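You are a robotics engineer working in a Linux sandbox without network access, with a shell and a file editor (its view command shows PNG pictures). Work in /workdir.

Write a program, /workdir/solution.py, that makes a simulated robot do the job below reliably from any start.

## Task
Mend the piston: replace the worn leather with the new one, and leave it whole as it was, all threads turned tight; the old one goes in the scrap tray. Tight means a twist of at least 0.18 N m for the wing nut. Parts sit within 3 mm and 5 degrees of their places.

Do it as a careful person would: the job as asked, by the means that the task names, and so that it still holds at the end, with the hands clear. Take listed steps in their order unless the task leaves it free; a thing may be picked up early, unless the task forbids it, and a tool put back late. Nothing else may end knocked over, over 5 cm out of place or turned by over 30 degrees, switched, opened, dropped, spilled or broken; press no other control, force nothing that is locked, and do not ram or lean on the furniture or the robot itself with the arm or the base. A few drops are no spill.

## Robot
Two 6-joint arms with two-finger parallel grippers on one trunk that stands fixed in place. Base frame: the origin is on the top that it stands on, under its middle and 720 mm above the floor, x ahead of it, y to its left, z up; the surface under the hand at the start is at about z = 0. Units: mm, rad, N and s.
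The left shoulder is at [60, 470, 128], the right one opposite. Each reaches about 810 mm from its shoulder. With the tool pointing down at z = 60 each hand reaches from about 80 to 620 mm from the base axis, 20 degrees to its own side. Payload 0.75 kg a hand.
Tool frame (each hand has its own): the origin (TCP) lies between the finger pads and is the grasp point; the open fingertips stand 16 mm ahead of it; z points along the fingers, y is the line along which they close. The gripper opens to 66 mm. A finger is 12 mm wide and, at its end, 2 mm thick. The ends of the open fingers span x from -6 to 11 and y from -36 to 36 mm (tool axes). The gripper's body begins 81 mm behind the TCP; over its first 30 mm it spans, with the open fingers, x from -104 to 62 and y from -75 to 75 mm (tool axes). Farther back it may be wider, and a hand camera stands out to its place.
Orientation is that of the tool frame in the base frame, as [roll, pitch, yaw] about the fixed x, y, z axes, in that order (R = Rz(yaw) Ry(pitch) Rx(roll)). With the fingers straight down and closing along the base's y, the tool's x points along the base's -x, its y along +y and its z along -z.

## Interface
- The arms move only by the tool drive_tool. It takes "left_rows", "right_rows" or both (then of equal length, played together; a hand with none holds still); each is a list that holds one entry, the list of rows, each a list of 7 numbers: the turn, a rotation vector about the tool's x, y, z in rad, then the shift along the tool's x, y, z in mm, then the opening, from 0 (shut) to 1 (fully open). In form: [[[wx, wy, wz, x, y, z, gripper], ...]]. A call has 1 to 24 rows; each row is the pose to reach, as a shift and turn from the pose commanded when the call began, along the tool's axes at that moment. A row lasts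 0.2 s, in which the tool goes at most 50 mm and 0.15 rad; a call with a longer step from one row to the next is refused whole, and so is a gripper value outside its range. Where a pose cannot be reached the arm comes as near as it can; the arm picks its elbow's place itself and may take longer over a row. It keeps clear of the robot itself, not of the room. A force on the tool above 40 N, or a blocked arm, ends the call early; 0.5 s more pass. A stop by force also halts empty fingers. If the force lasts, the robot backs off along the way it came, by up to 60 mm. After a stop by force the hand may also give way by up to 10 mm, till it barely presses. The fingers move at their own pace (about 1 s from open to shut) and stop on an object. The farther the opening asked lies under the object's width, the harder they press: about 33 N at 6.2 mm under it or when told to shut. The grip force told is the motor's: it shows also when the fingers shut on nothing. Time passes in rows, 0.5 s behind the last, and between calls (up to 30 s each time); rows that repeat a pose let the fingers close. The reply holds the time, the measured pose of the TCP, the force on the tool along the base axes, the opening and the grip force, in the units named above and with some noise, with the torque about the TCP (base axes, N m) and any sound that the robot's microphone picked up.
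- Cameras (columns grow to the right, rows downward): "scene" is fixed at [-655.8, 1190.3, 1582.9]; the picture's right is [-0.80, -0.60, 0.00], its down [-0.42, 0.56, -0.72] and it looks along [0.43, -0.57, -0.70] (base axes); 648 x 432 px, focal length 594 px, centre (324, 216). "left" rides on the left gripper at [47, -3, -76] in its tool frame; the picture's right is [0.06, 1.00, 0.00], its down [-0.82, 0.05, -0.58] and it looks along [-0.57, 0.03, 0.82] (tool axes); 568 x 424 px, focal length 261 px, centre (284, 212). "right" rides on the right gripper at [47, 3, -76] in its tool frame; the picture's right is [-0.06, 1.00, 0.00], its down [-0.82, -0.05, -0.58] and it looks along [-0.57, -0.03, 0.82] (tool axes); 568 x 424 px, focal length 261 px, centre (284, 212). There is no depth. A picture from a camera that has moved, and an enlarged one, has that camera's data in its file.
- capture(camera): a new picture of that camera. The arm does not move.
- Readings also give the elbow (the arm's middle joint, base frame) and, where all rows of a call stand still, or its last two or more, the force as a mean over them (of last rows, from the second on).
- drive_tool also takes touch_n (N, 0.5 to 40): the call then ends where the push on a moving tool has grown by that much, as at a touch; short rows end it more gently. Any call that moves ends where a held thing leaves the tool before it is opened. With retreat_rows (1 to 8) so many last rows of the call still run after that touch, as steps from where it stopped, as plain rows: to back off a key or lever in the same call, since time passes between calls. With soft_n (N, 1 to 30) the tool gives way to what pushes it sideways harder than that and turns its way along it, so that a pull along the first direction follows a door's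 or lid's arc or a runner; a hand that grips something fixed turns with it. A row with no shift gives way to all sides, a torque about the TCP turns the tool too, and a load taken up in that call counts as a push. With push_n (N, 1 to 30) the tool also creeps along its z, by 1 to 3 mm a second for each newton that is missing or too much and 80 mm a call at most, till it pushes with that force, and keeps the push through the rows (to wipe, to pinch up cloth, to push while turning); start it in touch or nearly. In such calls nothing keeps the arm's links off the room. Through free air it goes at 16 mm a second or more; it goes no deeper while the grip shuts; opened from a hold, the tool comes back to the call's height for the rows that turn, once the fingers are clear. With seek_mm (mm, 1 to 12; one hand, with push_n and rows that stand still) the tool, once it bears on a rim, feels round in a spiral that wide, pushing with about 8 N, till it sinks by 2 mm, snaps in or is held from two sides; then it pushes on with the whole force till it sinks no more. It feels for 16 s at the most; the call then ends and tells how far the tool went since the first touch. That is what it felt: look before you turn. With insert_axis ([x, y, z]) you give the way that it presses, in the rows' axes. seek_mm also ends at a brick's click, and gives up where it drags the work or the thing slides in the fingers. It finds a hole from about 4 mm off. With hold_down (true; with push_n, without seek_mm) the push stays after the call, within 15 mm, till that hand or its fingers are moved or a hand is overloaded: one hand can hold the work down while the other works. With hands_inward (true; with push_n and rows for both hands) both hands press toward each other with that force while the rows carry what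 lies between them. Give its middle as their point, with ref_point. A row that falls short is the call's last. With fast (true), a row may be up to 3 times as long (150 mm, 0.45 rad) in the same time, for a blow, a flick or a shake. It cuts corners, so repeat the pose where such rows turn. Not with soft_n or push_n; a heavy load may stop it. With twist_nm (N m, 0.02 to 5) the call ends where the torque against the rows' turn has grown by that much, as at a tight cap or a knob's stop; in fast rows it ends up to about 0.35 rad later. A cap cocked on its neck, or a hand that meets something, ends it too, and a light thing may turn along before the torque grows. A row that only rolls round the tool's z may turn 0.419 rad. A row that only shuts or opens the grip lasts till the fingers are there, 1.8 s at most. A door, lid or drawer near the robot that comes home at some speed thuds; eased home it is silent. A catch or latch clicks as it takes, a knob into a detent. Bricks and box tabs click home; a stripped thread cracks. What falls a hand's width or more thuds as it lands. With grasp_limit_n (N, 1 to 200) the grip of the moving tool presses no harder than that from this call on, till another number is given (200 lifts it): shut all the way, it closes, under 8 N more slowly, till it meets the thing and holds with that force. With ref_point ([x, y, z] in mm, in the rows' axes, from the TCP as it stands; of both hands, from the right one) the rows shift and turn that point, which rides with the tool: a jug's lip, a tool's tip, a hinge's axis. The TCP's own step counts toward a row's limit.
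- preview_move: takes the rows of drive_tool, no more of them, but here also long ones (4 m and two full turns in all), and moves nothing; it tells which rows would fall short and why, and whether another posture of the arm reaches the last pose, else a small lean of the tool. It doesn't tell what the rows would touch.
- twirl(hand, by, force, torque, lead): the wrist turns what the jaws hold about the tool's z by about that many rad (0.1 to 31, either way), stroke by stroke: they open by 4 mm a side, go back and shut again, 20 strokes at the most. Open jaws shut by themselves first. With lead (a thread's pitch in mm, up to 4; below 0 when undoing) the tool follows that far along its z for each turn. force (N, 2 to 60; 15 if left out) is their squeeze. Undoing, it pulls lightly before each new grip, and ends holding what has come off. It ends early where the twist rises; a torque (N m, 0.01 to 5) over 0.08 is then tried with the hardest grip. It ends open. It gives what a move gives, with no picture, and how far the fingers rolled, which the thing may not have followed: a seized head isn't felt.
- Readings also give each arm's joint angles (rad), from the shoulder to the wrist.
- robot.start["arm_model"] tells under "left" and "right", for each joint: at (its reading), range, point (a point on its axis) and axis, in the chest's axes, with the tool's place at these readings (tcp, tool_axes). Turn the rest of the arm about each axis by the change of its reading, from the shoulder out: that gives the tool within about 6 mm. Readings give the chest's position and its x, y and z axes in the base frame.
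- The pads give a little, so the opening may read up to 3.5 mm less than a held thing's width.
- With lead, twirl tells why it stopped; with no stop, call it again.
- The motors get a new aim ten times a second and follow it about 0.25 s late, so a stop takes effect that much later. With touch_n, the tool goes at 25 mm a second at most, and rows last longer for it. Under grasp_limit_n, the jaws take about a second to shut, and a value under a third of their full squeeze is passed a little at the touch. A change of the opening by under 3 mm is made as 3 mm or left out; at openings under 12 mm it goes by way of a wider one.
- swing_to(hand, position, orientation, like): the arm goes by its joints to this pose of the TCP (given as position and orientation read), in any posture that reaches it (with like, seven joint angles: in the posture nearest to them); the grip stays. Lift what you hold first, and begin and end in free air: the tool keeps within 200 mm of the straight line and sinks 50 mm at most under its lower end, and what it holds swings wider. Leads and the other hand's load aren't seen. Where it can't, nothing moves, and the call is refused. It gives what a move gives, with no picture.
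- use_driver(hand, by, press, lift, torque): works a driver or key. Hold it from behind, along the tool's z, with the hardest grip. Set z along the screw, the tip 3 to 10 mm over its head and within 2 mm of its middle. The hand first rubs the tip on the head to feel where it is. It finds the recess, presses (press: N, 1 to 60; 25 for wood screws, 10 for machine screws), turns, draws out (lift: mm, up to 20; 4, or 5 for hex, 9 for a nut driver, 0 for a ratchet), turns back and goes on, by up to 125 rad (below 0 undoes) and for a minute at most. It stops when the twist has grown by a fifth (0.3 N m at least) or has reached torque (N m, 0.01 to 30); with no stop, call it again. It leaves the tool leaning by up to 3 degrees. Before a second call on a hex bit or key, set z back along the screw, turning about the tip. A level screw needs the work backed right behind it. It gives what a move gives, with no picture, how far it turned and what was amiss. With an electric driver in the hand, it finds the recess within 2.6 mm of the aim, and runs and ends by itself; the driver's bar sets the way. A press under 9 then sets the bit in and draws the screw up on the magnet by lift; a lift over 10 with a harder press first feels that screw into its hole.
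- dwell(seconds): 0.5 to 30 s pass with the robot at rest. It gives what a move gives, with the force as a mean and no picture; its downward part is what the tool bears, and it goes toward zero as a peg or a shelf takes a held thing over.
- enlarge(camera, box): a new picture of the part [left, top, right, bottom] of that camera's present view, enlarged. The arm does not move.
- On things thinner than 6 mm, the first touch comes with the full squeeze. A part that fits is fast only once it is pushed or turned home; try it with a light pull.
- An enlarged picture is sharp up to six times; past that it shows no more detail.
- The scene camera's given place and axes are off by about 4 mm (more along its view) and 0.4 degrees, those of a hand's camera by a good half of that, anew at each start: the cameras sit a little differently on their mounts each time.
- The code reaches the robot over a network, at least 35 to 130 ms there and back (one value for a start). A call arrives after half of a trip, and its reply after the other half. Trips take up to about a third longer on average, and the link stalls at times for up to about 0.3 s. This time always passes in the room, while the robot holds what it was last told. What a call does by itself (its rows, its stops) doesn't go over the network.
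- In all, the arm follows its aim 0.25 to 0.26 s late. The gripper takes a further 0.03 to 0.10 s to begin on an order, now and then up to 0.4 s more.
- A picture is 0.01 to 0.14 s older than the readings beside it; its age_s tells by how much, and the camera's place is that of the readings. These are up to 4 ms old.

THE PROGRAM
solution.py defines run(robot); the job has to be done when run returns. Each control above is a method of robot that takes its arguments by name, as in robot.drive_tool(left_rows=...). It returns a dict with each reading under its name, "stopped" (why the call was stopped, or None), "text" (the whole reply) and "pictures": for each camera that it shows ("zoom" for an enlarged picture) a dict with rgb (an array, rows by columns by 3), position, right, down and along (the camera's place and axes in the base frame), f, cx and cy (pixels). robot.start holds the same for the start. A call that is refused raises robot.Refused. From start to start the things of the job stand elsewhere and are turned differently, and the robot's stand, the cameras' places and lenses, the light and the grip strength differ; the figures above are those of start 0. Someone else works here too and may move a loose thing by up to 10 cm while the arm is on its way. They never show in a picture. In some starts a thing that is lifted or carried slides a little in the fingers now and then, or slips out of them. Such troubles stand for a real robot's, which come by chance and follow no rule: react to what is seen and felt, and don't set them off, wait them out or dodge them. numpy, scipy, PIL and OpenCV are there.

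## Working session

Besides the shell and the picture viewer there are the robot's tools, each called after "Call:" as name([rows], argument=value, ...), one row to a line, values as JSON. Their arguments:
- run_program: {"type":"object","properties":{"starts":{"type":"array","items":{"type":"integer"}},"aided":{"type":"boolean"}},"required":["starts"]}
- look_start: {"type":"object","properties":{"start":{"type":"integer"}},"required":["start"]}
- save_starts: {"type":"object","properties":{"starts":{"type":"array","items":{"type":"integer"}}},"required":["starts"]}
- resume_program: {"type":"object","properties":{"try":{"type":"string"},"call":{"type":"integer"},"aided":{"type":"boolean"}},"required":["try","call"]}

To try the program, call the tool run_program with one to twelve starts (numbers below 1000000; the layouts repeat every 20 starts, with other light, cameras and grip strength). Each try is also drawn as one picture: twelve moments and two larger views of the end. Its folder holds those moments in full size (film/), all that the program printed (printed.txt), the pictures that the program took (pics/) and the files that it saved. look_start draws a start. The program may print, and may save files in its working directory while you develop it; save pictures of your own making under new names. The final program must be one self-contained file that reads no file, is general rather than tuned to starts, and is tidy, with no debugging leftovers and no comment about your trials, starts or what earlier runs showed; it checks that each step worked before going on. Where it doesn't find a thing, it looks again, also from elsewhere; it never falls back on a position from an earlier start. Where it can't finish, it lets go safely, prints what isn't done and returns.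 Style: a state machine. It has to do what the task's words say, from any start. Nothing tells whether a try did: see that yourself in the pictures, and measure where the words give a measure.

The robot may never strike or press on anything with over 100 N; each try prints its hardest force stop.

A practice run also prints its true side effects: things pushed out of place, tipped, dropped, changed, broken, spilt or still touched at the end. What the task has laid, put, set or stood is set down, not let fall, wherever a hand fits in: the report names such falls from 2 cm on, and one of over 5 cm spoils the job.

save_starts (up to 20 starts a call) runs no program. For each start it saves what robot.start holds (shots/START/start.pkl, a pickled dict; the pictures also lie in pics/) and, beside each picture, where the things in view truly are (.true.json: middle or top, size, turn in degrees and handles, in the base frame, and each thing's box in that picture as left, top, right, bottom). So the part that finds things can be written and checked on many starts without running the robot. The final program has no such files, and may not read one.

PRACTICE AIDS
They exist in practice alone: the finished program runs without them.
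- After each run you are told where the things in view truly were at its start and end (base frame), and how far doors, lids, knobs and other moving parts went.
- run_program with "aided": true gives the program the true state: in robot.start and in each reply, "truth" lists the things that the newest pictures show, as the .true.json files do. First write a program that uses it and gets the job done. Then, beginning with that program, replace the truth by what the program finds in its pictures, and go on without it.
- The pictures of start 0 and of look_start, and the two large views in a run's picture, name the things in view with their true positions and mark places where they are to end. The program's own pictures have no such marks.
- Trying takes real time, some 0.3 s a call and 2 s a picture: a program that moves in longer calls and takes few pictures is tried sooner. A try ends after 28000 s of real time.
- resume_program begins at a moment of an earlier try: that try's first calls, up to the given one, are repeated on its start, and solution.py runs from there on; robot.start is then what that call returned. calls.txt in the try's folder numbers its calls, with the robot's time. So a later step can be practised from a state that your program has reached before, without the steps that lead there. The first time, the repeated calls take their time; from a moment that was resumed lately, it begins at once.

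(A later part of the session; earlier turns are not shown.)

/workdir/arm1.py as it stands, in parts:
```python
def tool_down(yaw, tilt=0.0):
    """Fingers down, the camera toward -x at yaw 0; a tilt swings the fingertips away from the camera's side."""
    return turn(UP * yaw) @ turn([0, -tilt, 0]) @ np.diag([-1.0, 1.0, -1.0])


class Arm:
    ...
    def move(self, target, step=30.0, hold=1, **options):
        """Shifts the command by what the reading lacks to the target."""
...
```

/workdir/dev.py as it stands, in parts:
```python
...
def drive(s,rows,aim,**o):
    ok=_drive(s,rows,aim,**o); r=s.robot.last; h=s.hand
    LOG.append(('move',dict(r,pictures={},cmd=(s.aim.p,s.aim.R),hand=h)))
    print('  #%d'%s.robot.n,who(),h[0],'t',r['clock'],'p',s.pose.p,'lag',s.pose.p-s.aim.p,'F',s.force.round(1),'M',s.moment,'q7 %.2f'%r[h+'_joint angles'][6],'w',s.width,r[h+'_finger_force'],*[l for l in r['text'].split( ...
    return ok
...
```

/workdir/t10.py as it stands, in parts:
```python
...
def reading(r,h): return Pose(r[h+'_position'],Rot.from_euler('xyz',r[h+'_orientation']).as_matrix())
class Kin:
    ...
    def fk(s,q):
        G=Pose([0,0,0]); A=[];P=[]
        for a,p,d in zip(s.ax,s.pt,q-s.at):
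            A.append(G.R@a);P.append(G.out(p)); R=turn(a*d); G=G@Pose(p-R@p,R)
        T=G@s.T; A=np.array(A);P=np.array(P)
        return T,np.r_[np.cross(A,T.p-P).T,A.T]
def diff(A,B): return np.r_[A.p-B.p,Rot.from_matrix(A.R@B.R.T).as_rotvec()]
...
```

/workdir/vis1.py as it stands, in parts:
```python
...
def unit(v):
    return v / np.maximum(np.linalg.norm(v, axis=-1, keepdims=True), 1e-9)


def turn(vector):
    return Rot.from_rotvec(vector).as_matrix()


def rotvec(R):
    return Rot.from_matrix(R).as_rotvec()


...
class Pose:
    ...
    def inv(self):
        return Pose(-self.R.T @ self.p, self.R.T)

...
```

```bash
cd /workdir; cut -c1-330 runs/009_start1/printed.txt | awk '/nut lifted/{f=1} f' | grep -v 'settle' | sed 's/new  \[275.0, -207.0, 17.0\] y-74.0 t0//; s/\.0,/,/g; s/\.0\]/]/g; s/  */ /g' | head -150
```

```text
nut lifted 0.37 0.63 [229.93 -16.17 137.47] [ 1.84 0.91 57.26] yaw -175 in tool [-2.35 -3.14 22.7 ] [ 0.22 0.53 -57.3 ] bras [225, -10, 89] y-100.0 t0 wing [227, -10, 153] y14.0 t0 worn [225, -10, 79] y-100.0 t0
 #104 move<park<run r t 154.0 p [ 228.2 -243.2 182.8] lag [ 1.3 2.49 -1.73] F [3.7 4.8 0.6] M [ 0.07 -0.09 0.01] q7 0.90 w 17.6 32.8
 #105 move<park<run r t 155.8 p [ 224.4 -246.6 58.7] lag [2.74 1.95 6. ] F [1.5 0.3 2. ] M [-0.1 0.07 0.02] q7 0.89 w 17.6 32.4
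over board 0.30 0.60 [ 225.94 -248.86 32.16] [ 1.13 -0.47 57.29] yaw -180 in tool [-2.19 -3.26 26.42] [ 0.22 0.99 -57.29] bras [225, -10, 89] y-100.0 t0 wing [225, -245, 53] y10.0 t1 worn [225, -10, 79] y-100.0 t0
 #108 move<park<run r t 158.0 p [ 223.1 -246.2 35.9] lag [3.38 1.7 5.91] F [2. 0.8 1.7] M [-0.11 0.08 0.04] q7 0.89 w 17.6 31.6
 #109 move<park<run r t 160.1 p [ 222.9 -245.4 25. ] lag [0. 0. 0.] F [1.9 1.4 1.7] M [ 0.21 -0.09 0. ] q7 0.89 w 17.6 32.0 stopped in row 8 (right hand): the force on the tool changed by as much as was asked; the commanded pose now lies on the row's line, as far along as the tool got
bras [225, -10, 89] y-100.0 t0 wing [223, -243, 19] y10.0 t0
down 0.35 0.65 [ 222.62 -248.09 3.83] [ 1.58 0.46 57.28] yaw -180 in tool [-0.89 -3.09 20.75] [ 0.4 0.97 -57.29] bras [225, -10, 89] y-100.0 t0 wing [223, -243, 19] y10.0 t0 worn [225, -10, 79] y-100.0 t0
 #112 jaws<park<run r t 161.7 p [ 221.4 -248. 25.4] lag [-1.5 -2.6 0.4] F [ 0.6 -1.7 3.2] M [ 0.06 -0.05 0.03] q7 0.89 w 44.7 0.1
 #113 move<park<run r t 163.5 p [ 218.6 -250.5 62.9] lag [-4.3 -5.1 -7.1] F [ 0.2 0.3 -3.8] M [ 0.1 -0.05 -0.03] q7 0.90 w 44.7 0.0
 #114 jaws<park<run r t 164.5 p [ 218.6 -250.1 63.2] lag [-4.3 -4.7 -6.8] F [ 0.2 0.4 -3.3] M [ 0.02 -0.07 0.01] q7 0.90 w 65.8 0.0
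parked 0.11 0.23 [ 225.97 -248.96 6.61] [ 1.61 0.41 57.28] yaw 179 in tool [-10.63 1.71 55.79] [ 1.73 -0.62 -57.27] new [274, -200, 17] y-75.0 t0 bras [225, -10, 89] y-100.0 t0 wing [221, -237, 19] y10.0 t0 worn [225, -10, 79] y-100.0 t0
 #117 move<park<run r t 165.9 p [ 219.4 -248.3 102.5] lag [-3.5 -2.9 -7.5] F [ 0.2 0.6 -3.2] M [ 0.13 -0.07 -0.03] q7 0.90 w 65.8 0.0
parked 0.20 0.21 [ 226.77 -247.12 3.91] [ 1.57 0.27 57.28] yaw -179 in tool [-13.47 2.66 98.05] [ 1.92 -0.73 -57.26] new [274, -200, 17] y-75.0 t0 bras [225, -10, 89] y-100.0 t0 wing [221, -237, 19] y10.0 t0 worn [225, -10, 79] y-100.0 t0
 #120 move<park<run r t 167.6 p [ 229.3 -245. 177.8] lag [-1.43 -0.83 -7.6 ] F [-0.4 0. -3. ] M [ 0.09 -0.11 -0.02] q7 0.90 w 65.8 0.0
stand 1.01 0.83 0.93 [223.25 -13.47 120.97] [ 1.86 -0.29 57.27] clam [225, -10, 59] y-100.0 t0 new [274, -200, 17] y-75.0 t0 bras [225, -10, 89] y-100.0 t0 wing [221, -237, 19] y10.0 t0 worn [225, -10, 79] y-100.0 t0
stand 0.89 0.83 0.85 [224.48 -13.27 120.47] [ 2.21 -0.24 57.26] clam [225, -10, 59] y-100.0 t0 new [274, -200, 17] y-75.0 t0 bras [225, -10, 89] y-100.0 t0 wing [221, -237, 19] y10.0 t0 worn [225, -10, 79] y-100.0 t0
 #138 jaws<run r t 183.5 p [226.1 -14.3 105. ] lag [-1.95 -2.97 -4.65] F [-0.8 -2.6 -0.3] M [-0.07 0.01 -0.01] q7 1.20 w 53.0 31.5
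follower held 0.72 0.95 [223.76 -13.36 76.2 ] [ 1.81 -1.02 57.26] yaw 76 in tool [ 0.94 0.71 28.82] [ 0.53 -1.12 -57.29] new [274, -200, 17] y-75.0 t0 bras [225, -10, 89] y-102.0 t1 wing [221, -237, 19] y10.0 t0 worn [225, -11, 79] y-102.0 t1
 #141 move<slide<run r t 185.1 p [225.3 -13.1 109.4] lag [0. 0. 0.] F [ 0.1 -0.9 -0.3] M [-0.03 0.03 -0.04] q7 1.20 w 19.8 31.6 stopped in row 2 (right hand): the held thing left the tool; the commanded pose is now the measured one
 #142 move<slide<run r t 186.1 p [225.2 -13.5 109.8] lag [-1.58 -0.26 -5.55] F [-2.5 -4.9 -3.7] M [ 0.15 0.02 -0.01] q7 1.20 w 19.8 31.8
 #143 move<slide<run r t 187.1 p [225.2 -13.5 110.8] lag [ -3.18 -0.51 -10.49] F [-2.6 -3.2 -3.3] M [ 0.15 -0.01 -0.01] q7 1.20 w 19.8 31.2
 #144 move<slide<run r t 188.1 p [225.4 -13. 114.5] lag [ -4.61 -0.26 -12.73] F [-3.6 -4.8 -5.1] M [ 0.13 -0.03 -0.03] q7 1.20 w 19.8 32.0
 #145 move<slide<run r t 189.1 p [225.4 -12.9 115. ] lag [ -6.19 0.11 -18.18] F [-2. 0. -4.6] M [-0.1 0.06 0. ] q7 1.19 w 19.8 31.8
 #146 move<slide<run r t 190.1 p [225.1 -13.1 119.1] lag [ -8.09 0.28 -20.02] F [-4. -1.4 -4.8] M [0.07 0.02 0.02] q7 1.20 w 19.8 31.9
 #147 move<slide<run r t 191.0 p [225.3 -13.1 124.1] lag [ -9.94 0.46 -20.94] F [-6.6 -3.3 -6. ] M [ 0.11 -0.01 0. ] q7 1.20 w 19.8 31.7
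 #148 move<slide<run r t 192.0 p [225.4 -13.2 127.6] lag [-11.89 0.57 -23.37] F [-7.6 -4.1 -7.3] M [0.07 0.06 0.01] q7 1.20 w 19.8 32.0
 #149 move<slide<run r t 193.0 p [225.6 -13.1 134.8] lag [-13.77 0.79 -22.09] F [-8.8 -6.6 -8.8] M [ 0.05 0.13 -0.01] q7 1.20 w 19.8 31.6
 #150 move<slide<run r t 194.0 p [225.5 -12.9 136.5] lag [-16.03 1.24 -26.31] F [-9.3 -5.8 -8.2] M [ 0.08 0.14 -0.04] q7 1.20 w 19.8 32.2
 #151 move<slide<run r t 195.0 p [229.8 -13.3 147.1] lag [-14.05 1.3 -21.62] F [-7.3 -3.9 -5. ] M [-0.08 0.24 0.01] q7 1.20 w 19.8 32.0
 #152 move<slide<run r t 196.0 p [240.5 -14.5 163.4] lag [ -1.79 0.2 -11.39] F [-1.7 -2. -4.6] M [ 0.13 -0.06 0. ] q7 1.20 w 19.8 32.6
 #153 move<slide<run r t 197.0 p [233.1 -14.7 174.9] lag [ 2.43 -1.02 -6.34] F [-1.6 -5.5 -3.4] M [ 0.1 -0.09 -0.03] q7 1.20 w 19.8 32.6
 #154 move<slide<run r t 198.0 p [227.5 -13.8 178.3] lag [ 0.95 -1.34 -0.38] F [-3.1 -7.1 -3.4] M [ 0.1 -0.03 0.01] q7 1.20 w 19.8 32.1
 #155 move<slide<run r t 199.0 p [228. -13.3 178. ] lag [-0.02 -1.15 5.28] F [-0.8 -3.7 -0.9] M [-0.13 0.04 0. ] q7 1.20 w 19.8 32.3
 #156 move<slide<run r t 200.0 p [228.1 -11.1 174.5] lag [-0.9 1.23 7.45] F [1. 1.9 1.5] M [-0.12 0.02 0.01] q7 1.20 w 19.8 32.4
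 #157 move<slide<run r t 201.0 p [228.2 -12.4 171.1] lag [-1.68 2.31 6.21] F [-0.5 -0.6 -0.8] M [ 0.13 -0.11 0. ] q7 1.20 w 19.8 31.5
 #158 move<slide<run r t 201.9 p [229.7 -13.9 170.9] lag [-0.95 1.9 4.78] F [ 0.7 0.6 -0.1] M [ 0.12 -0.08 0. ] q7 1.20 w 19.8 31.9
 #159 move<slide<run r t 202.9 p [229.6 -14.3 169.2] lag [-0.33 1.08 1.64] F [1.7 2.2 0.3] M [-0.06 -0.02 0.02] q7 1.19 w 19.8 31.8
 #160 move<slide<run r t 203.9 p [229.9 -14.5 169.1] lag [ 0.59 0.07 -1.6 ] F [ 2.1 0.9 -0.1] M [-0.04 0.05 0.03] q7 1.20 w 19.8 31.8
 #161 move<slide<run r t 204.9 p [229.1 -14.7 169.2] lag [ 0.72 -1.15 -4.73] F [-0.4 0.1 -2.5] M [-0.02 0.06 0. ] q7 1.20 w 19.8 32.6
 #162 move<slide<run r t 205.9 p [228.4 -13.7 169.9] lag [ 0.14 -1.36 -7.17] F [-0.4 -1.7 -2.4] M [-0.1 0.02 -0.01] q7 1.20 w 19.8 31.6
 #163 move<slide<run r t 206.9 p [227.9 -13.3 170.4] lag [-0.94 -1.18 -9.1 ] F [-0.3 -1.4 -2.8] M [-0.14 0.04 0. ] q7 1.20 w 19.8 31.5
 #164 move<slide<run r t 207.9 p [228.6 -11.4 171.6] lag [-1.31 0.9 -9.84] F [ 0.4 1.5 -2.1] M [-0.08 0.03 0.01] q7 1.20 w 19.8 32.6
 #165 move<slide<run r t 208.9 p [228.9 -11.5 171.8] lag [ -1.39 2.89 -10.38] F [2.3 7.6 0.7] M [-0.05 0.04 0.03] q7 1.20 w 19.8 31.3
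follower lifted 0.34 0.56 [230.27 -10.23 138.2 ] [ 1.72 -2.15 57.23] yaw 75 in tool [-2.6 0.99 33.18] [ 0.48 -1.63 -57.27] new [274, -200, 17] y-75.0 t0 bras [227, -8, 152] y-109.0 t13 wing [221, -237, 19] y10.0 t0 worn [225, -11, 80] y-101.0 t1
 #168 move<park<run r t 211.8 p [ 308.9 -261.6 182.7] lag [ 0.92 2.99 -5.55] F [4.5 3.9 0.3] M [-0.08 0.03 0.04] q7 0.66 w 19.8 32.2
 #169 move<park<run r t 213.4 p [ 302.5 -262.7 74.1] lag [1.26 1.51 5.59] F [ 0.8 -0.9 2.2] M [-0.08 0.09 0.01] q7 0.67 w 19.8 31.6
over board 0.37 0.62 [ 307.39 -261.14 34.12] [ 0.9 -2.55 57.24] yaw 76 in tool [-5.83 0.57 39.62] [ 0.06 -1.39 -57.28] new [274, -200, 17] y-75.0 t0 bras [302, -262, 56] y-108.0 t12 wing [221, -237, 19] y10.0 t0 worn [225, -11, 80] y-101.0 t1
 #172 move<park<run r t 215.8 p [ 300.8 -259.4 46.6] lag [0.47 3.27 4.22] F [ 0.2 -0.9 0.2] M [-0.04 0.09 0.04] q7 0.68 w 19.8 32.0
 #173 move<park<run r t 216.9 p [ 301. -259.3 46.1] lag [0. 0. 0.] F [0.8 1.1 1.4] M [ 0.13 -0.19 -0.01] q7 0.68 w 19.8 32.1 stopped in row 3 (right hand): the force on the tool changed by as much as was asked; the commanded pose now lies on the row's line, as far along as the tool got
bras [300, -258, 28] y-108.0 t14 wing [221, -237, 19] y10.0 t0
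down 0.31 0.58 [ 304.58 -258.29 6.41] [ 2.35 -1.71 57.23] yaw 76 in tool [-5.54 0.56 39. ] [ 0.05 -1.42 -57.28] new [274, -200, 17] y-75.0 t0 bras [300, -258, 28] y-108.0 t14 wing [221, -237, 19] y10.0 t0 worn [225, -11, 80] y-101.0 t1
 #176 jaws<park<run r t 218.3 p [ 300.1 -260. 46. ] lag [-0.9 -0.7 -0.1] F [ 0.3 -0.1 -0.6] M [ 0.05 -0.08 -0.01] q7 0.68 w 44.7 0.1
 #177 move<park<run r t 220.1 p [ 297.1 -261.8 83.4] lag [-3.9 -2.5 -7.7] F [-0.4 -0.4 -3.5] M [ 0.13 -0.06 -0.02] q7 0.69 w 44.7 0.1
 #178 jaws<park<run r t 221.3 p [ 297.4 -261.6 84.5] lag [-3.6 -2.3 -6.6] F [-0. 0. -3.2] M [ 0.05 -0.12 -0.02] q7 0.69 w 65.8 0.1
parked 0.22 0.39 [ 301.66 -257.27 6.77] [ 2.89 -2.1 57.19] yaw 76 in tool [-9.56 4.92 76.88] [ 0.92 -2.81 -57.22] new [274, -200, 17] y-75.0 t0 bras [298, -259, 23] y-108.0 t0 wing [221, -237, 19] y10.0 t0 worn [225, -11, 80] y-101.0 t1
 #181 move<park<run r t 222.8 p [ 298.7 -260.2 122.4] lag [-2.3 -0.9 -8.7] F [ 0.2 -0.4 -3. ] M [ 0.11 -0.06 -0.01] q7 0.69 w 65.8 0.2
parked 0.20 0.30 [ 298.43 -258.52 6.73] [ 2.9 -1.97 57.19] yaw 76 in tool [ -7.56 2.7 115.29] [ 1.03 -2.63 -57.23] new [274, -200, 17] y-75.0 t0 bras [298, -259, 23] y-108.0 t0 wing [221, -237, 19] y10.0 t0 worn [225, -11, 80] y-101.0 t1
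 #184 move<park<run r t 224.2 p [ 307.6 -259.8 178.4] lag [-1.29 1. -8.17] F [-1.1 -0.8 -3.1] M [ 0.15 -0.06 0.01] q7 0.68 w 65.8 0.0
 #186 move<run r t 225.9 p [ 203.6 -279.7 228.4] lag [2.31 1.3 0.23] F [3. 3.9 2. ] M [ 0.14 -0.07 0.03] q7 0.94 w 65.8 0.1
 #187 move<run l t 228.7 p [212.7 33.7 203.6] lag [1.81 4.87 3. ] F [-1.3 4.8 -1.3] M [0.15 0.01 0.01] q7 0.02 w 66.0 0.0
 #188 move<run l t 229.9 p [211.2 24.5 168.7] lag [1.01 1.55 6.7 ] F [ 1. -0.4 2. ] M [0.15 0.05 0. ] q7 -0.01 w 66.0 0.0
stand 0.90 0.79 0.86 [224.69 -4.27 117.94] [ 2.03 0.42 57.26] clam [225, -10, 59] y-99.0 t0 new [274, -200, 17] y-75.0 t0 bras [298, -259, 23] y-108.0 t0 wing [221, -237, 19] y10.0 t0 worn [225, -11, 80] y-101.0 t1
stand 0.69 0.73 0.86 [226.27 -4.39 118.84] [ 2.08 0.53 57.26] clam [225, -10, 59] y-99.0 t0 new [274, -200, 17] y-75.0 t0 bras [298, -259, 23] y-108.0 t0 wing [221, -237, 19] y10.0 t0 worn [225, -11, 80] y-101.0 t1
 #198 jaws<run l t 237.7 p [227.4 -6.1 92. ] lag [4.99 0.83 4.82] F [ 1.4 -0.6 2.5] M [ 0.1 0. -0.07] q7 -0.04 w 51.9 13.6
old held 0.48 0.84 [227.47 -6.99 67.94] [ 1.38 2.08 57.25] yaw 84 in tool [ 6.87 0.27 23.17] [-15.26 -0.06 -55.23] new [274, -200, 17] y-75.0 t0 bras [298, -259, 23] y-108.0 t0 wing [221, -237, 19] y10.0 t0 worn [224, -11, 80] y-102.0 t1
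 #201 move<run l t 239.1 p [227.5 -5.2 91.8] lag [ 6.15 2.46 -2.96] F [ 2.8 -1.7 -4.7] M [-0.29 -0.08 -0.02] q7 -0.04 w 50.8 14.3
 #202 move<run l t 240.7 p [227.4 -4.9 101.2] lag [ 6.91 4.32 -9.33] F [ 2.5 1.3 -5.8] M [-0.19 -0.07 0.01] q7 -0.03 w 50.8 14.2
 #203 move<run l t 242.3 p [227. -5.6 103.9] lag [ 6.98 5.4 -21.01] F [ 3. 0.4 -6.6] M [-0.15 -0.07 0.01] q7 -0.04 w 50.8 14.0
 #204 move<run l t 244.1 p [226.8 -6. 121.1] lag [ 6.57 6. -23.47] F [ 3.5 1.2 -7.5] M [-0.11 -0.1 0.01] q7 -0.04 w 50.8 13.9
 #205 move<run l t 245.5 p [227.1 -6.6 129.8] lag [ 6.16 5.94 -25.23] F [ 2.9 2.6 -7.6] M [-0.09 -0.06 -0.02] q7 -0.04 w 50.8 14.2
 #206 move<run l t 246.9 p [225.7 -9.7 149.4] lag [ 4.06 2.7 -15.38] F [ 1.2 -1.8 -1.7] M [-0.03 0.01 -0.01] q7 -0.04 w 51.0 14.7
 #207 move<run l t 248.1 p [225.8 -7.9 151.5] lag [ 1.77 1.18 -11.43] F [ 0.1 0.8 -1.9] M [-0.15 -0.01 0.04] q7 -0.04 w 51.0 14.7
 #208 move<run l t 249.3 p [226.6 -6.1 158. ] lag [-0.02 1.39 -8.97] F [-1.3 1.9 -2.1] M [-0.11 -0.06 -0.02] q7 -0.03 w 51.0 14.7
 #209 move<run l t 250.5 p [228.5 -5.8 163.3] lag [-0.19 1.83 -9.21] F [-1.5 1.3 -2.9] M [-0.11 -0.07 0.02] q7 -0.03 w 51.0 14.6
old lifted 0.63 0.90 [229.24 -8.58 138.36] [ 0.72 3.85 57.17] yaw 87 in tool [ 5.55 0.12 24.57] [-13.41 0.01 -55.71] new [274, -200, 17] y-75.0 t0 bras [298, -259, 23] y-108.0 t0 wing [221, -237, 19] y10.0 t0 worn [227, -10, 151] y-101.0 t1
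 #212 move<run l t 252.9 p [260.3 170.4 175.7] lag [ 0.11 -0.29 -2.39] F [ 3.1 -4.7 -0.2] M [ 0.04 -0.03 0.02] q7 -0.07 w 51.0 14.9
 #214 move<run l t 254.8 p [259.4 170. 64.1] lag [ 3.69 -1.75 7.74] F [0.8 0.4 2.2] M [ 0.13 0.08 -0.02] q7 -0.08 w 51.0 14.5
 #216 move<run l t 257.1 p [255.7 172.1 37.9] lag [ 4.12 -0.97 6.67] F [ 0.4 -0.8 3.2] M [ 0.14 0.07 -0.04] q7 -0.07 w 51.0 14.9
 #217 move<run l t 259.5 p [255.5 170.9 25. ] lag [0. 0. 0.] F [ 0.9 -1.2 3.1] M [-0.21 -0.07 0.05] q7 -0.09 w 51.0 14.5 stopped in row 9 (left hand): the force on the tool changed by as much as was asked; the commanded pose now lies on the row's line, as far along as the tool got
old down 0.68 0.85 [256.86 167.51 -1.01] [-0.51 3.96 57.16] yaw 102 in tool [ 4.69 0.08 25.93] [-12.81 -0.32 -55.85] new [274, -200, 17] y-75.0 t0 bras [298, -259, 23] y-108.0 t0 wing [221, -237, 19] y10.0 t0 worn [252, 166, 13] y-88.0 t0
 #220 jaws<run l t 260.8 p [253.3 172.2 24.8] lag [-2.2 1.3 -0.2] F [ 0.5 -1. -0.6] M [-0.11 -0.09 -0.02] q7 -0.10 w 66.0 0.2
 #221 move<run l t 263.0 p [257. 173.7 115.7] lag [-3.56 2.9 -8.42] F [ 1. -0.8 -2.7] M [-0.14 -0.08 -0.03] q7 -0.07 w 66.0 0.0
 #223 move<run l t 265.4 p [204.9 295.2 282.2] lag [ 1.34 -1.9 -2.22] F [ 0.4 0. -2.8] M [-0.1 -0.12 -0.02] q7 0.89 w 66.0 0.1
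stand 1.10 0.70 0.77 [224.85 -13.45 122.22] [ 2.65 -0.43 57.24] clam [225, -10, 59] y-99.0 t0 new [274, -200, 17] y-75.0 t0 bras [298, -259, 23] y-108.0 t0 wing [221, -237, 19] y10.0 t0 worn [252, 166, 13] y-88.0 t0
 #231 move<pick<run r t 274.8 p [ 263.4 -206.6 177. ] lag [ 1.22 2.87 -8.32] F [2.8 3.8 0.7] M [ 0.06 -0.17 0.01] q7 0.88 w 65.8 0.0
 #232 move<pick<run r t 276.2 p [ 265.6 -211.5 99.1] lag [-1.88 -1.03 2.87] F [1. 1.2 3. ] M [-0.06 0.06 0. ] q7 0.85 w 65.8 0.0
found 0.97 0.99 [ 269.97 -201.32 9.58] [ 1.41 -0.73 57.28] yaw -0 in tool [-8.01 7.54 89.04] [ 0.68 0.73 -57.29] new [274, -200, 17] y-75.0 t0 bras [298, -259, 23] y-108.0 t0 wing [221, -237, 19] y10.0 t0 worn [252, 166, 13] y-88.0 t0
near 0.96 0.98 [ 271.18 -201.46 9.85] [ 1.55 -0.75 57.27] yaw 0 in tool [ 1.92 -0.06 50.88] [ 1.14 -0.38 -57.29] new [274, -200, 17] y-75.0 t0 bras [355, -225, 23] y-106.0 t0 wing [221, -237, 19] y10.0 t0 worn [252, 166, 13] y-88.0 t0
 #244 jaws<pick<run r t 285.4 p [ 274.2 -201.9 30.7] lag [ 0.05 -1.64 2.51] F [0.2 0.4 2. ] M [ 0.01 -0.05 0.03] q7 0.84 w 51.0 14.2
held 0.69 0.81 [ 273.54 -201.6 6.99] [ 0.16 -0.61 57.3 ] yaw -1 in tool [-0.54 -0.29 23.59] [ 2.52 -0.15 -57.24] new [274, -200, 17] y-75.0 t0 bras [355, -225, 23] y-106.0 t0 wing [221, -237, 19] y10.0 t0 worn [252, 166, 13] y-88.0 t0
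 #247 move<pick<run r t 287.7 p [ 270.3 -206.3 57.1] lag [ -3.85 -6.04 -11.09] F [-1.1 0.2 -4.1] M [ 0.15 -0.05 -0.03] q7 0.85 w 49.7 14.0
 #248 move<pick<run r t 289.5 p [ 285.3 -198.5 179.3] lag [ -0.17 -1.64 -13.59] F [-0.5 -0.9 -3.7] M [ 0.07 -0.11 0.02] q7 0.85 w 49.7 13.8
lifted 0.65 0.75 [ 285.07 -198.23 155.33] [-0.79 -0.48 57.29] yaw -1 in tool [-0.88 -0.17 23.87] [ 3.58 -0.13 -57.19] new [286, -197, 166] y-76.0 t1 bras [355, -225, 23] y-106.0 t0 wing [221, -237, 19] y10.0 t0 worn [252, 166, 13] y-88.0 t0
 #251 move<thread<run r t 291.9 p [229.9 -14.3 186.4] lag [ 1.69 -2.29 -5.2 ] F [-3.6 -8.4 -3.3] M [ 0.12 -0.1 0.01] q7 1.19 w 49.7 14.2
 #252 move<thread<run r t 293.7 p [226.7 -11.9 169.1] lag [ 1.04 -0.66 0.88] F [1. 1.7 2.4] M [-0.16 0. -0.02] q7 1.18 w 49.7 14.0
over rod 0.67 0.87 [225.88 -13.43 127.86] [ 1.53 -0.1 57.28] yaw -1 in tool [-1.63 -0.32 24.74] [ 4.9 0.02 -57.09] new [225, -10, 138] y-76.0 t3 bras [355, -225, 23] y-106.0 t0 wing [221, -237, 19] y10.0 t0 worn [252, 166, 13] y-88.0 t0
 #262 move<thread<run r t 301.9 p [227.1 -13. 150.4] lag [ 0.31 -1.86 -4.16] F [-0.5 -0.3 0.5] M [-0.12 0.07 0.04] q7 1.16 w 49.7 14.0
 part at [ 0.45 -0.38 121.45]
 #263 move<thread<run r t 303.3 p [227.7 -12. 148.4] lag [ 1.55 -0.54 -2.18] F [1.1 2.1 2.5] M [-0.17 0.07 0.01] q7 1.16 w 49.7 13.4
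 part at [ 1.76 -0.91 119.47]
 #264 move<thread<run r t 304.7 p [227. -13.5 144.1] lag [ 2.18 -0.74 -2.53] F [1. 4. 2.6] M [-0.14 0. 0.02] q7 1.16 w 49.7 13.6
 part at [ -0.04 -0.68 115.16]
 #265 move<thread<run r t 306.1 p [226.8 -14. 141.8] lag [ 2.8 -1.48 -0.86] F [1. 0.4 3. ] M [-0.07 -0.02 0.01] q7 1.16 w 49.7 13.8
 part at [ -0.61 -0.71 112.86]
 #266 move<thread<run r t 307.5 p [226.9 -13.2 138.8] lag [ 3.64 -1.42 0.1 ] F [1.7 2.5 4.7] M [-0.14 0.01 0.03] q7 1.16 w 49.7 13.9
 part at [ 0.3 -0.76 109.86]
 #267 move<thread<run r t 308.9 p [226.9 -12.8 136.6] lag [ 4.61 -1. 1.87] F [2.9 2.1 6.7] M [-0.13 -0.06 0. ] q7 1.16 w 49.7 14.1
 part at [ 0.73 -0.87 107.66]
 #268 move<thread<run r t 310.3 p [226.5 -13.2 133.7] lag [ 5.28 -0.98 2.93] F [1.7 0.5 4.9] M [ 0.09 -0.12 -0.01] q7 1.16 w 49.5 13.2
 part at [ 0.28 -0.65 104.75]
 #269 move<thread<run r t 311.7 p [226.5 -13.5 131.6] lag [ 6.09 -1.29 4.8 ] F [3.5 3.8 7.2] M [-0.11 -0.06 0.01] q7 1.16 w 49.5 13.5
 part at [ -0.02 -0.76 102.65]
 #270 move<thread<run r t 313.1 p [226.2 -13.4 129. ] lag [ 6.69 -1.52 6.16] F [3.8 1.5 6.4] M [-0.08 0.07 0. ] q7 1.16 w 49.5 13.6
 part at [ -0.02 -0.58 100.04]
 #271 move<thread<run r t 314.5 p [226. -13.3 125. ] lag [ 7.22 -1.66 6.13] F [3.6 2.5 7.2] M [-0.11 0.04 0.02] q7 1.16 w 49.5 13.3
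 part at [-0.04 -0.62 96.03]
 #272 move<thread<run r t 316.4 p [225.1 -13.2 120.7] lag [ 7.03 -1.74 5.8 ] F [4. 1.3 6.9] M [-0.08 -0.04 0.02] q7 1.15 w 49.1 15.2
 part at [-0.17 0.12 91.7 ]
 #273 move<thread<run r t 317.8 p [225.3 -13.1 117.2] lag [ 7.24 -1.74 6.3 ] F [4.9 1.5 6.8] M [-0.11 -0.03 0.04] q7 1.15 w 49.1 15.7
 part at [ 0.01 -0.21 88.21]
 #274 move<thread<run r t 319.2 p [225.4 -12.8 113.3] lag [ 7.71 -1.47 6.39] F [4.2 1. 7.3] M [-0.13 -0.07 0.03] q7 1.15 w 49.1 14.7
 part at [ 0.38 -0.41 84.32]
 #275 move<thread<run r t 320.4 p [225.3 -13.1 109.7] lag [ 8.23 -1.53 6.08] F [5.3 2.7 7. ] M [-0.12 -0.06 0.05] q7 1.15 w 49.1 15.8
 part at [ 0.09 -0.59 80.72]
 #276 move<thread<run r t 321.6 p [225.3 -13.2 108.1] lag [ 8.89 -1.71 7.17] F [4.9 2.1 5.9] M [-0.06 -0.15 0.04] q7 1.15 w 48.8 14.4
 part at [ 0.05 -0.68 79.12]
 #277 move<thread<run r t 323.0 p [225.2 -13.3 104.6] lag [ 9.58 -2.01 7.64] F [5.9 1.1 6.7] M [-0.11 -0.08 0.04] q7 1.15 w 49.1 15.1
 part at [-0.14 -0.71 75.62]
 #278 move<thread<run r t 324.2 p [225.1 -12.9 100.2] lag [10.31 -1.93 6.82] F [6.6 0.9 7.1] M [-0.17 -0.06 0.04] q7 1.15 w 49.1 14.7
 part at [ 0.14 -0.7 71.22]
 #279 move<thread<run r t 325.4 p [225.1 -13.2 98.1] lag [11.19 -2.18 6.9 ] F [7.7 2.6 7.6] M [-0.13 -0.09 0.02] q7 1.15 w 49.1 15.5
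 part at [-0.1 -0.85 69.12]
 #280 move<thread<run r t 326.6 p [224.7 -13.1 94.4] lag [11.8 -2.35 6.28] F [ 7. 3.9 14.1] M [-0.17 0.08 0.04] q7 1.15 w 49.1 15.1
 part at [ 0.03 -0.62 65.41]
seated 0.52 0.67 [223.83 -12.99 72.43] [ 1.8 -0.58 57.27] yaw -1 in tool [-2.09 -0.21 21.62] [ 5.84 0.02 -57. ] new [224, -10, 80] y-73.0 t3 bras [355, -225, 23] y-106.0 t0 wing [221, -237, 19] y10.0 t0 worn [252, 166, 13] y-88.0 t0
 #283 jaws<run r t 327.8 p [214.7 -13.2 86.2] lag [ 1.8 -2.45 -1.92] F [1.9 0.6 3.7] M [ 0.15 -0.06 0.02] q7 1.15 w 66.0 0.1
 #284 move<run r t 330.0 p [225.1 -14.1 133.3] lag [ 0.57 -2.86 -22.81] F [ 0.1 -0.5 -3.6] M [ 0.12 -0.06 -0.04] q7 1.20 w 66.0 0.0
stand 0.92 0.87 0.95 [222.27 -13.36 122.56] [ 1.1 -0.36 57.29] clam [225, -10, 59] y-99.0 t0 new [224, -10, 80] y-73.0 t3 bras [355, -225, 23] y-106.0 t0 wing [221, -237, 19] y10.0 t0 worn [252, 166, 13] y-88.0 t0
 #287 move<pick<run r t 333.0 p [ 287.6 -254.3 194.6] lag [ 3.26 1.18 -4.95] F [3.5 4.5 1.4] M [ 0.08 -0.15 0.02] q7 0.73 w 66.0 0.1
 #288 move<pick<run r t 334.6 p [ 288.1 -259.7 96.2] lag [-1.83 -0.75 4.49] F [0.5 1.2 2.4] M [-0.07 0.13 -0.02] q7 0.72 w 66.0 0.0
found 0.14 0.10 [ 299.37 -251.51 9.1 ] [ 2.84 -2.01 57.19] yaw 76 in tool [-11.61 5.69 86.78] [ -2.66 -0.49 -57.24] new [224, -10, 80] y-73.0 t3 bras [355, -225, 23] y-106.0 t0 wing [221, -237, 19] y10.0 t0 worn [252, 166, 13] y-88.0 t0
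near 0.03 0.08 [ 302.71 -250.1 12.53] [ 2.88 -2.01 57.19] yaw 76 in tool [-0.6 1.49 54.59] [ -1.53 -1.79 -57.25] new [224, -10, 80] y-73.0 t3 bras [355, -225, 23] y-106.0 t0 wing [221, -237, 19] y10.0 t0 worn [252, 166, 13] y-88.0 t0
 #297 jaws<pick<run r t 341.0 p [ 305.8 -250.7 41.7] lag [-0.93 -0.41 2.55] F [-0. 0.3 1.8] M [-0.03 -0.03 0.02] q7 0.71 w 0.0 23.8
held 0.04 0.14 [ 304.92 -246.12 11.92] [ 2.91 -1.97 57.19] yaw 76 in tool [-0.07 3.89 29.75] [ -1.97 -1.4 -57.25] new [224, -10, 80] y-73.0 t3 bras [355, -225, 23] y-106.0 t0 wing [221, -237, 19] y10.0 t0 worn [252, 166, 13] y-88.0 t0
 #300 move<pick<run r t 343.2 p [ 301.5 -254.6 67.7] lag [ -5.23 -4.31 -11.45] F [ 0. 0.2 -4. ] M [ 0.08 -0.09 -0.02] q7 0.71 w 0.0 23.3
 #301 move<pick<run r t 344.8 p [ 312.5 -246.3 187.4] lag [ -1. -3.38 -10.94] F [ 0.3 0.1 -3.6] M [ 0.04 -0.14 -0.01] q7 0.71 w 0.0 23.5
lifted 0.10 0.30 [ 308.98 -245.56 154.15] [ 3.05 -1.81 57.19] yaw 77 in tool [ 3.06 0.27 33.31] [ -1.93 -1.36 -57.25] new [224, -10, 80] y-73.0 t3 bras [355, -225, 23] y-106.0 t0 wing [221, -237, 19] y10.0 t0 worn [252, 166, 13] y-88.0 t0
 #304 move<thread<run r t 347.6 p [228.3 -12.8 194.4] lag [ 1.85 -2.93 -4.44] F [-2.9 -8.8 -3.3] M [0.15 0.01 0.01] q7 1.23 w 0.0 23.8
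 #305 move<thread<run r t 349.4 p [225.3 -11.1 178.8] lag [ 1.98 -0.87 1.46] F [2.1 1.2 2.5] M [-0.13 0.04 -0.02] q7 1.23 w 0.0 23.5
```

```bash
cd /workdir && cat > t12.py <<'E'
import pickle,numpy as np,glob,sys
from t10 import *
D=[]
for f in sys.argv[1:]:
  L=pickle.load(open(f'runs/{f}/log.pkl','rb')); st=L[0][1]
  for h in ('right','left'):
    K=Kin(st,h); q0=np.array(st[h+'_joint angles'])[K.ix]; P0=reading(st,h)
    rows=[]
    for t,r in L:
        if t!='move' or r['hand']!=h: continue
        q=np.array(r[h+'_joint angles'])[K.ix]; T,J=K.fk(q); P=reading(r,h)
        e=np.linalg.solve(J,diff(Pose(*r['cmd']),P))
        if not r['stopped'] and r[h+'_finger_force']<5: rows.append(np.r_[(q-q0)*1000,e*1000,np.hypot(*(P.p-K.pt[1])[:2]),P.p[2]])
        q0=q
    A=np.array(rows); print(f,h,len(A))
    for lo,hi in ((200,420),(420,600)):
      B=A[(A[:,12]>lo)&(A[:,12]<hi)]
      if len(B)<8: continue
      print(' reach',lo,hi)
      for j in range(6):
        out=''
        for nm,m in (('++',B[:,j]>25),('+',(B[:,j]>2.5)&(B[:,j]<=25)),('0',abs(B[:,j])<1.5),('-',(B[:,j]<-2.5)&(B[:,j]>=-25)),('--',B[:,j]<-25)):
            if m.sum()>1: out+=' %s n%d '%(nm,m.sum())+str(np.percentile(B[m,6+j],[10,50,90]).round(0).astype(int))
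        print('  j',j+1,out)
E
python t12.py 009_start1 008_start1 006_start2; grep -m2 'nut held' runs/009_start1/printed.txt | cut -c1-200;  grep -B3 -A2 -m1 'nut held' runs/009_start1/printed.txt | cut -c1-170
```

```text
009_start1 right 227
 reach 200 420
  j 1  + n3 [5 5 5] 0 n16 [-1  0  6] - n7 [-1 -1  1] -- n3 [-1  1  4]
  j 2  ++ n9 [ 6  8 12] + n4 [ 8 10 13] 0 n6 [-17   0   6] -- n10 [-30 -23 -18]
  j 3  ++ n9 [ 3  8 14] + n6 [-1  3  6] 0 n6 [-9 -4  2] - n4 [-12 -10  -7] -- n6 [-8 -6 -3]
  j 4  + n4 [-5 -3 -2] 0 n10 [-9 -4 -1] - n10 [-4 -3  0]
  j 5  ++ n7 [-11  -8  -3] + n3 [-15 -10  -6] 0 n3 [-11 -10  -8] - n6 [-20 -13 -11] -- n12 [-19 -17 -12]
  j 6  + n8 [-4 -1  4] 0 n8 [-3  0  4] - n7 [-2  0  4] -- n6 [-5 -3  1]
 reach 420 600
  j 1  ++ n3 [-1  1  5] + n7 [2 6 8] 0 n137 [-3  1  5] - n12 [-3 -1  2]
  j 2  ++ n3 [-9 -6  6] + n15 [-8  1 12] 0 n152 [-25 -13  -3] - n2 [-44 -38 -32]
  j 3  ++ n7 [ 4  8 16] + n16 [ 3  8 13] 0 n116 [-1  4 11] - n15 [-7  3  8] -- n7 [-13   1   4]
  j 4  ++ n5 [-4 -3  4] + n28 [-4  5  9] 0 n75 [-5  0 11] - n26 [-3  3 11]
  j 5  ++ n5 [-13  -9  -1] + n31 [-17  -6  -1] 0 n81 [-18 -14   1] - n24 [-16 -10   1] -- n8 [-17  -8  -1]
  j 6  ++ n39 [ 0  7 11] + n40 [-3  0  5] 0 n37 [-5 -1  4] - n33 [-6 -4  0] -- n35 [-18 -12  -2]
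009_start1 left 11
008_start1 right 95
 reach 420 600
  j 1  + n6 [-2  0  2] 0 n73 [-5 -2  0] - n6 [-7 -5 -4]
  j 2  + n5 [3 5 8] 0 n82 [-12  -6  -2]
  j 3  ++ n4 [ 7 10 13] + n8 [0 2 6] 0 n60 [-2  1  4] - n6 [-5 -1  0] -- n2 [-9 -6 -3]
  j 4  + n18 [ 6  9 12] 0 n43 [ 6  9 11] - n15 [ 7  9 12]
  j 5  + n16 [-7 -3  0] 0 n40 [-6 -2  0] - n15 [-3 -1  2] -- n5 [-7 -5  1]
  j 6  ++ n20 [ 0  8 11] + n16 [-6 -3  3] 0 n12 [-8 -6 -1] - n28 [-9 -5 -3] -- n18 [-17 -14  -9]
008_start1 left 1
006_start2 right 10
 reach 420 600
  j 1  0 n6 [-2 -1  0] - n2 [-5 -5 -5]
  j 2  ++ n2 [8 9 9] 0 n4 [-22 -16  -6] - n2 [-32 -30 -28]
  j 3  ++ n3 [8 8 8] + n2 [2 5 7] -- n2 [-8 -7 -6]
  j 4  + n2 [ 8 10 11] 0 n4 [2 4 7] - n2 [5 5 5]
  j 5  - n4 [-5 -3  2] -- n4 [-5 -4  1]
  j 6  0 n5 [-1  3  3] - n2 [-9 -8 -6]
006_start2 left 1
nut held 0.37 0.67 [225.32 -16.12 109.98] [ 2.01  0.12 57.26] yaw -175 in tool [-0.06 -2.97 19.78] [  0.31   0.28 -57.3 ] new  [275.0, -207.0, 17.0] y-74.0 t0 bras [225.0, -10.0, 89.0] y-100.0 t0 wing
  #96 move<settle<run r t 146.3 p [226.6 -13.9 128.9] lag [-0.88 -1.1   2.5 ] F [-1.7 -4.4 -1.6] M [ 0.04 -0.05  0.01] q7 1.11 w 66.0 0.1
  #97 move<settle<run r t 147.3 p [227.  -14.6 129.3] lag [ 0.21 -2.55  1.12] F [-2.3 -8.  -1.5] M [ 0.12 -0.05  0.  ] q7 1.11 w 66.0 0.0
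  #98 jaws<run r t 148.7 p [226.  -13.5 129.7] lag [-0.79 -1.45  1.52] F [-2.6 -6.2 -1.2] M [0.09 0.02 0.  ] q7 1.11 w 17.6 32.0
nut held 0.37 0.67 [225.32 -16.12 109.98] [ 2.01  0.12 57.26] yaw -175 in tool [-0.06 -2.97 19.78] [  0.31   0.28 -57.3 ] new  [275.0, -207.0, 17.0] y-74.0 t0 bras [225.0
  #101 move<run r t 151.3 p [228.3 -13.4 160.5] lag [ 0.32 -1.39 -6.63] F [-0.9 -3.3 -2.6] M [ 0.04 -0.04  0.02] q7 1.12 w 17.6 31.7
nut lifted 0.37 0.63 [229.93 -16.17 137.47] [ 1.84  0.91 57.26] yaw -175 in tool [-2.35 -3.14 22.7 ] [  0.22   0.53 -57.3 ] new  [275.0, -207.0, 17.0] y-74.0 t0 bras [225
```

```bash
cd /workdir && cat > kin1.py <<'E'


def gap(a, b):
    return np.r_[a.p - b.p, rotvec(a.R @ b.R.T)]


class Chain:
    """The arm's kinematics."""

    def __init__(self, start, hand):
        model, chest = start["arm_model"][hand], Pose(start["chest position"], np.array(start["chest axes"]).T)
        self.used = np.flatnonzero(np.any(model["axis"], axis=1))
        self.zero = np.array(model["at"])[self.used]
        self.axes = unit(np.array(model["axis"])[self.used] @ chest.R.T)
        self.points = chest.out(model["point"])[self.used]
        self.tool = chest @ Pose(model["tcp"], Rot.from_matrix(np.array(model["tool_axes"]).T).as_matrix())

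    def jacobian(self, angles):
        link, axes, points = Pose(), [], []
        for axis, point, angle in zip(self.axes, self.points, angles - self.zero):
            axes.append(link.R @ axis)
            points.append(link.out(point))
            R = turn(axis * angle)
            link = link @ Pose(point - R @ point, R)
        return np.c_[np.cross(axes, link.out(self.tool.p) - points), axes].T
E
cat > exp5.py <<'E'

def run(robot):
    R=Arm(robot,'right');L=Arm(robot,'left'); K=Chain(robot.start,'right')
    R.aim=Pose(R.aim.p,tool_down(0))
    L.move(Pose([200,300,276],tool_down(0)))
    for p in ([230,-20,175],[230,-260,75]):
        R.move(Pose([p[0],p[1],200],tool_down(0))); R.move(Pose(p,tool_down(0)))
        q=lambda: np.array(robot.last['right_joint angles'])[K.used]
        q0=q(); J=K.jacobian(q0); A=R.aim; P0=R.pose
        amp=np.array([.4,1,-.6,.4,.5,.6])
        print('lag',np.linalg.solve(J,gap(A,P0))*1000)
        for s in list(range(0,30,5))+list(range(30,-60,-5))+list(range(-60,31,5)):
            d=J@(amp*s/1000); T=Pose(A.p+d[:3],turn(d[3:])@A.R); D=R.aim.inv()@T
            R.drive([np.r_[rotvec(D.R),D.p]]*2,T)
            print('S',s,np.linalg.solve(J,gap(R.pose,P0))*1000)
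E
cat vis1.py kin1.py arm1.py exp5.py dev.py > solution.py && python -c "import solution"
```

```text
(no output)
```

Call:
run_program(starts=[2,9], aided=true)

```text
start 2: the program ran to its end; ended at 92 s after 91 calls; force stops 0; side effects: none; picture: runs/010_start2/film.png
truly, at the start (base frame, mm): clamped piston rod middle [247.0, -23.0, 59.0], turned -99.0 degrees; new leather middle [294.0, -185.0, 17.0], turned -105.0 degrees; brass follower middle [247.0, -23.0, 89.0], turned -99.0 degrees; wing nut middle [247.0, -23.0, 115.0], turned -99.0 degrees; worn leather middle [247.0, -23.0, 79.0], turned -99.0 degrees; plunger scrap top [198.0, 179.0, 4.0], turned -92.0 degrees; spares board middle [253.0, -215.0, 15.0], turned -86.0 degrees; piston leaflet middle [490.0, -58.0, 133.0], turned -91.0 degrees; scrap tray middle [198.0, 179.0, 14.0], turned -92.0 degrees
truly, at the end (base frame, mm): clamped piston rod middle [247.0, -23.0, 59.0], turned -99.0 degrees; new leather middle [294.0, -185.0, 17.0], turned -105.0 degrees; brass follower middle [247.0, -23.0, 89.0], turned -99.0 degrees; wing nut middle [247.0, -23.0, 115.0], turned -99.0 degrees; worn leather middle [247.0, -23.0, 79.0], turned -99.0 degrees; plunger scrap top [198.0, 179.0, 4.0], turned -92.0 degrees; spares board middle [253.0, -215.0, 15.0], turned -86.0 degrees; scrap tray middle [198.0, 179.0, 14.0], turned -92.0 degrees; piston leaflet middle [490.0, -58.0, 133.0], turned -91.0 degrees
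.8 -3.6  0.1] M [-0.01 -0.02 -0.02] q7 0.89 w 65.9 0.0
S 30 [ 6.76 23.49  7.57 12.4  -0.08  9.63]
                                                                                                                                                                                                                                                                                                                                                                                                                                                                                                                                                                                                                                                                                                                                                                                                                                                                                                                                                                                                                                                                                                                                                                                                                                                                                                                                                                                                                                                                                                                                                                                                                                                                                                                                                                                                                                                                                                                                                                                                                                                                                                                                                                                                                                                                                                                                                                                              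                                                                                                  .

start 9: the program ran to its end; ended at 95 s after 91 calls; force stops 0; side effects: none; picture: runs/010_start9/film.png
truly, at the start (base frame, mm): clamped piston rod middle [170.0, -26.0, 59.0], turned -110.0 degrees; new leather middle [183.0, -203.0, 17.0], turned -143.0 degrees; brass follower middle [170.0, -26.0, 89.0], turned -110.0 degrees; wing nut middle [170.0, -26.0, 115.0], turned -110.0 degrees; worn leather middle [170.0, -26.0, 79.0], turned -110.0 degrees; plunger scrap top [158.0, 181.0, 4.0], turned -106.0 degrees; piston leaflet middle [472.0, -2.0, 133.0], turned -88.0 degrees; spares board middle [214.0, -225.0, 15.0], turned -82.0 degrees; scrap tray middle [158.0, 181.0, 14.0], turned -106.0 degrees
truly, at the end (base frame, mm): clamped piston rod middle [170.0, -26.0, 59.0], turned -110.0 degrees; new leather middle [183.0, -203.0, 17.0], turned -143.0 degrees; brass follower middle [170.0, -26.0, 89.0], turned -110.0 degrees; wing nut middle [170.0, -26.0, 115.0], turned -110.0 degrees; worn leather middle [170.0, -26.0, 79.0], turned -110.0 degrees; plunger scrap top [158.0, 181.0, 4.0], turned -106.0 degrees; spares board middle [214.0, -225.0, 15.0], turned -82.0 degrees; scrap tray middle [158.0, 181.0, 14.0], turned -106.0 degrees; piston leaflet middle [472.0, -2.0, 133.0], turned -88.0 degrees; white collecting cup middle [515.0, 445.0, 25.0], turned -90.0 degrees
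truly, parts that move: mailer right back ear turns from 90 (shut) to 0 (open) degrees: 0 at the start, 0 to 0 on the way, 0 at the end; mailer back wall turns from 90 (shut) to 0 (open) degrees: -0 at the start, -0 to -0 on the way, -0 at the end
.4 -3.6 -1. ] M [ 0.09 -0.13  0.02] q7 0.90 w 66.1 0.1
S 30 [ 8.24 29.82 -1.57 11.13  5.64 13.58]
                                                                                                                                                                                                                                                                                                                                                                                                                                                                                                                                                                                                                                                                                                                                                                                                                                                                                                                                                                                                                                                                                                                                                                                                                                                                                                                                                                                                                                                                                                                                                                                                                                                                                                                                                                                                                                                                                                                                                                                                                                                                                                                                      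                                                                                                                                                                                                                                                                                                                                                          .
```

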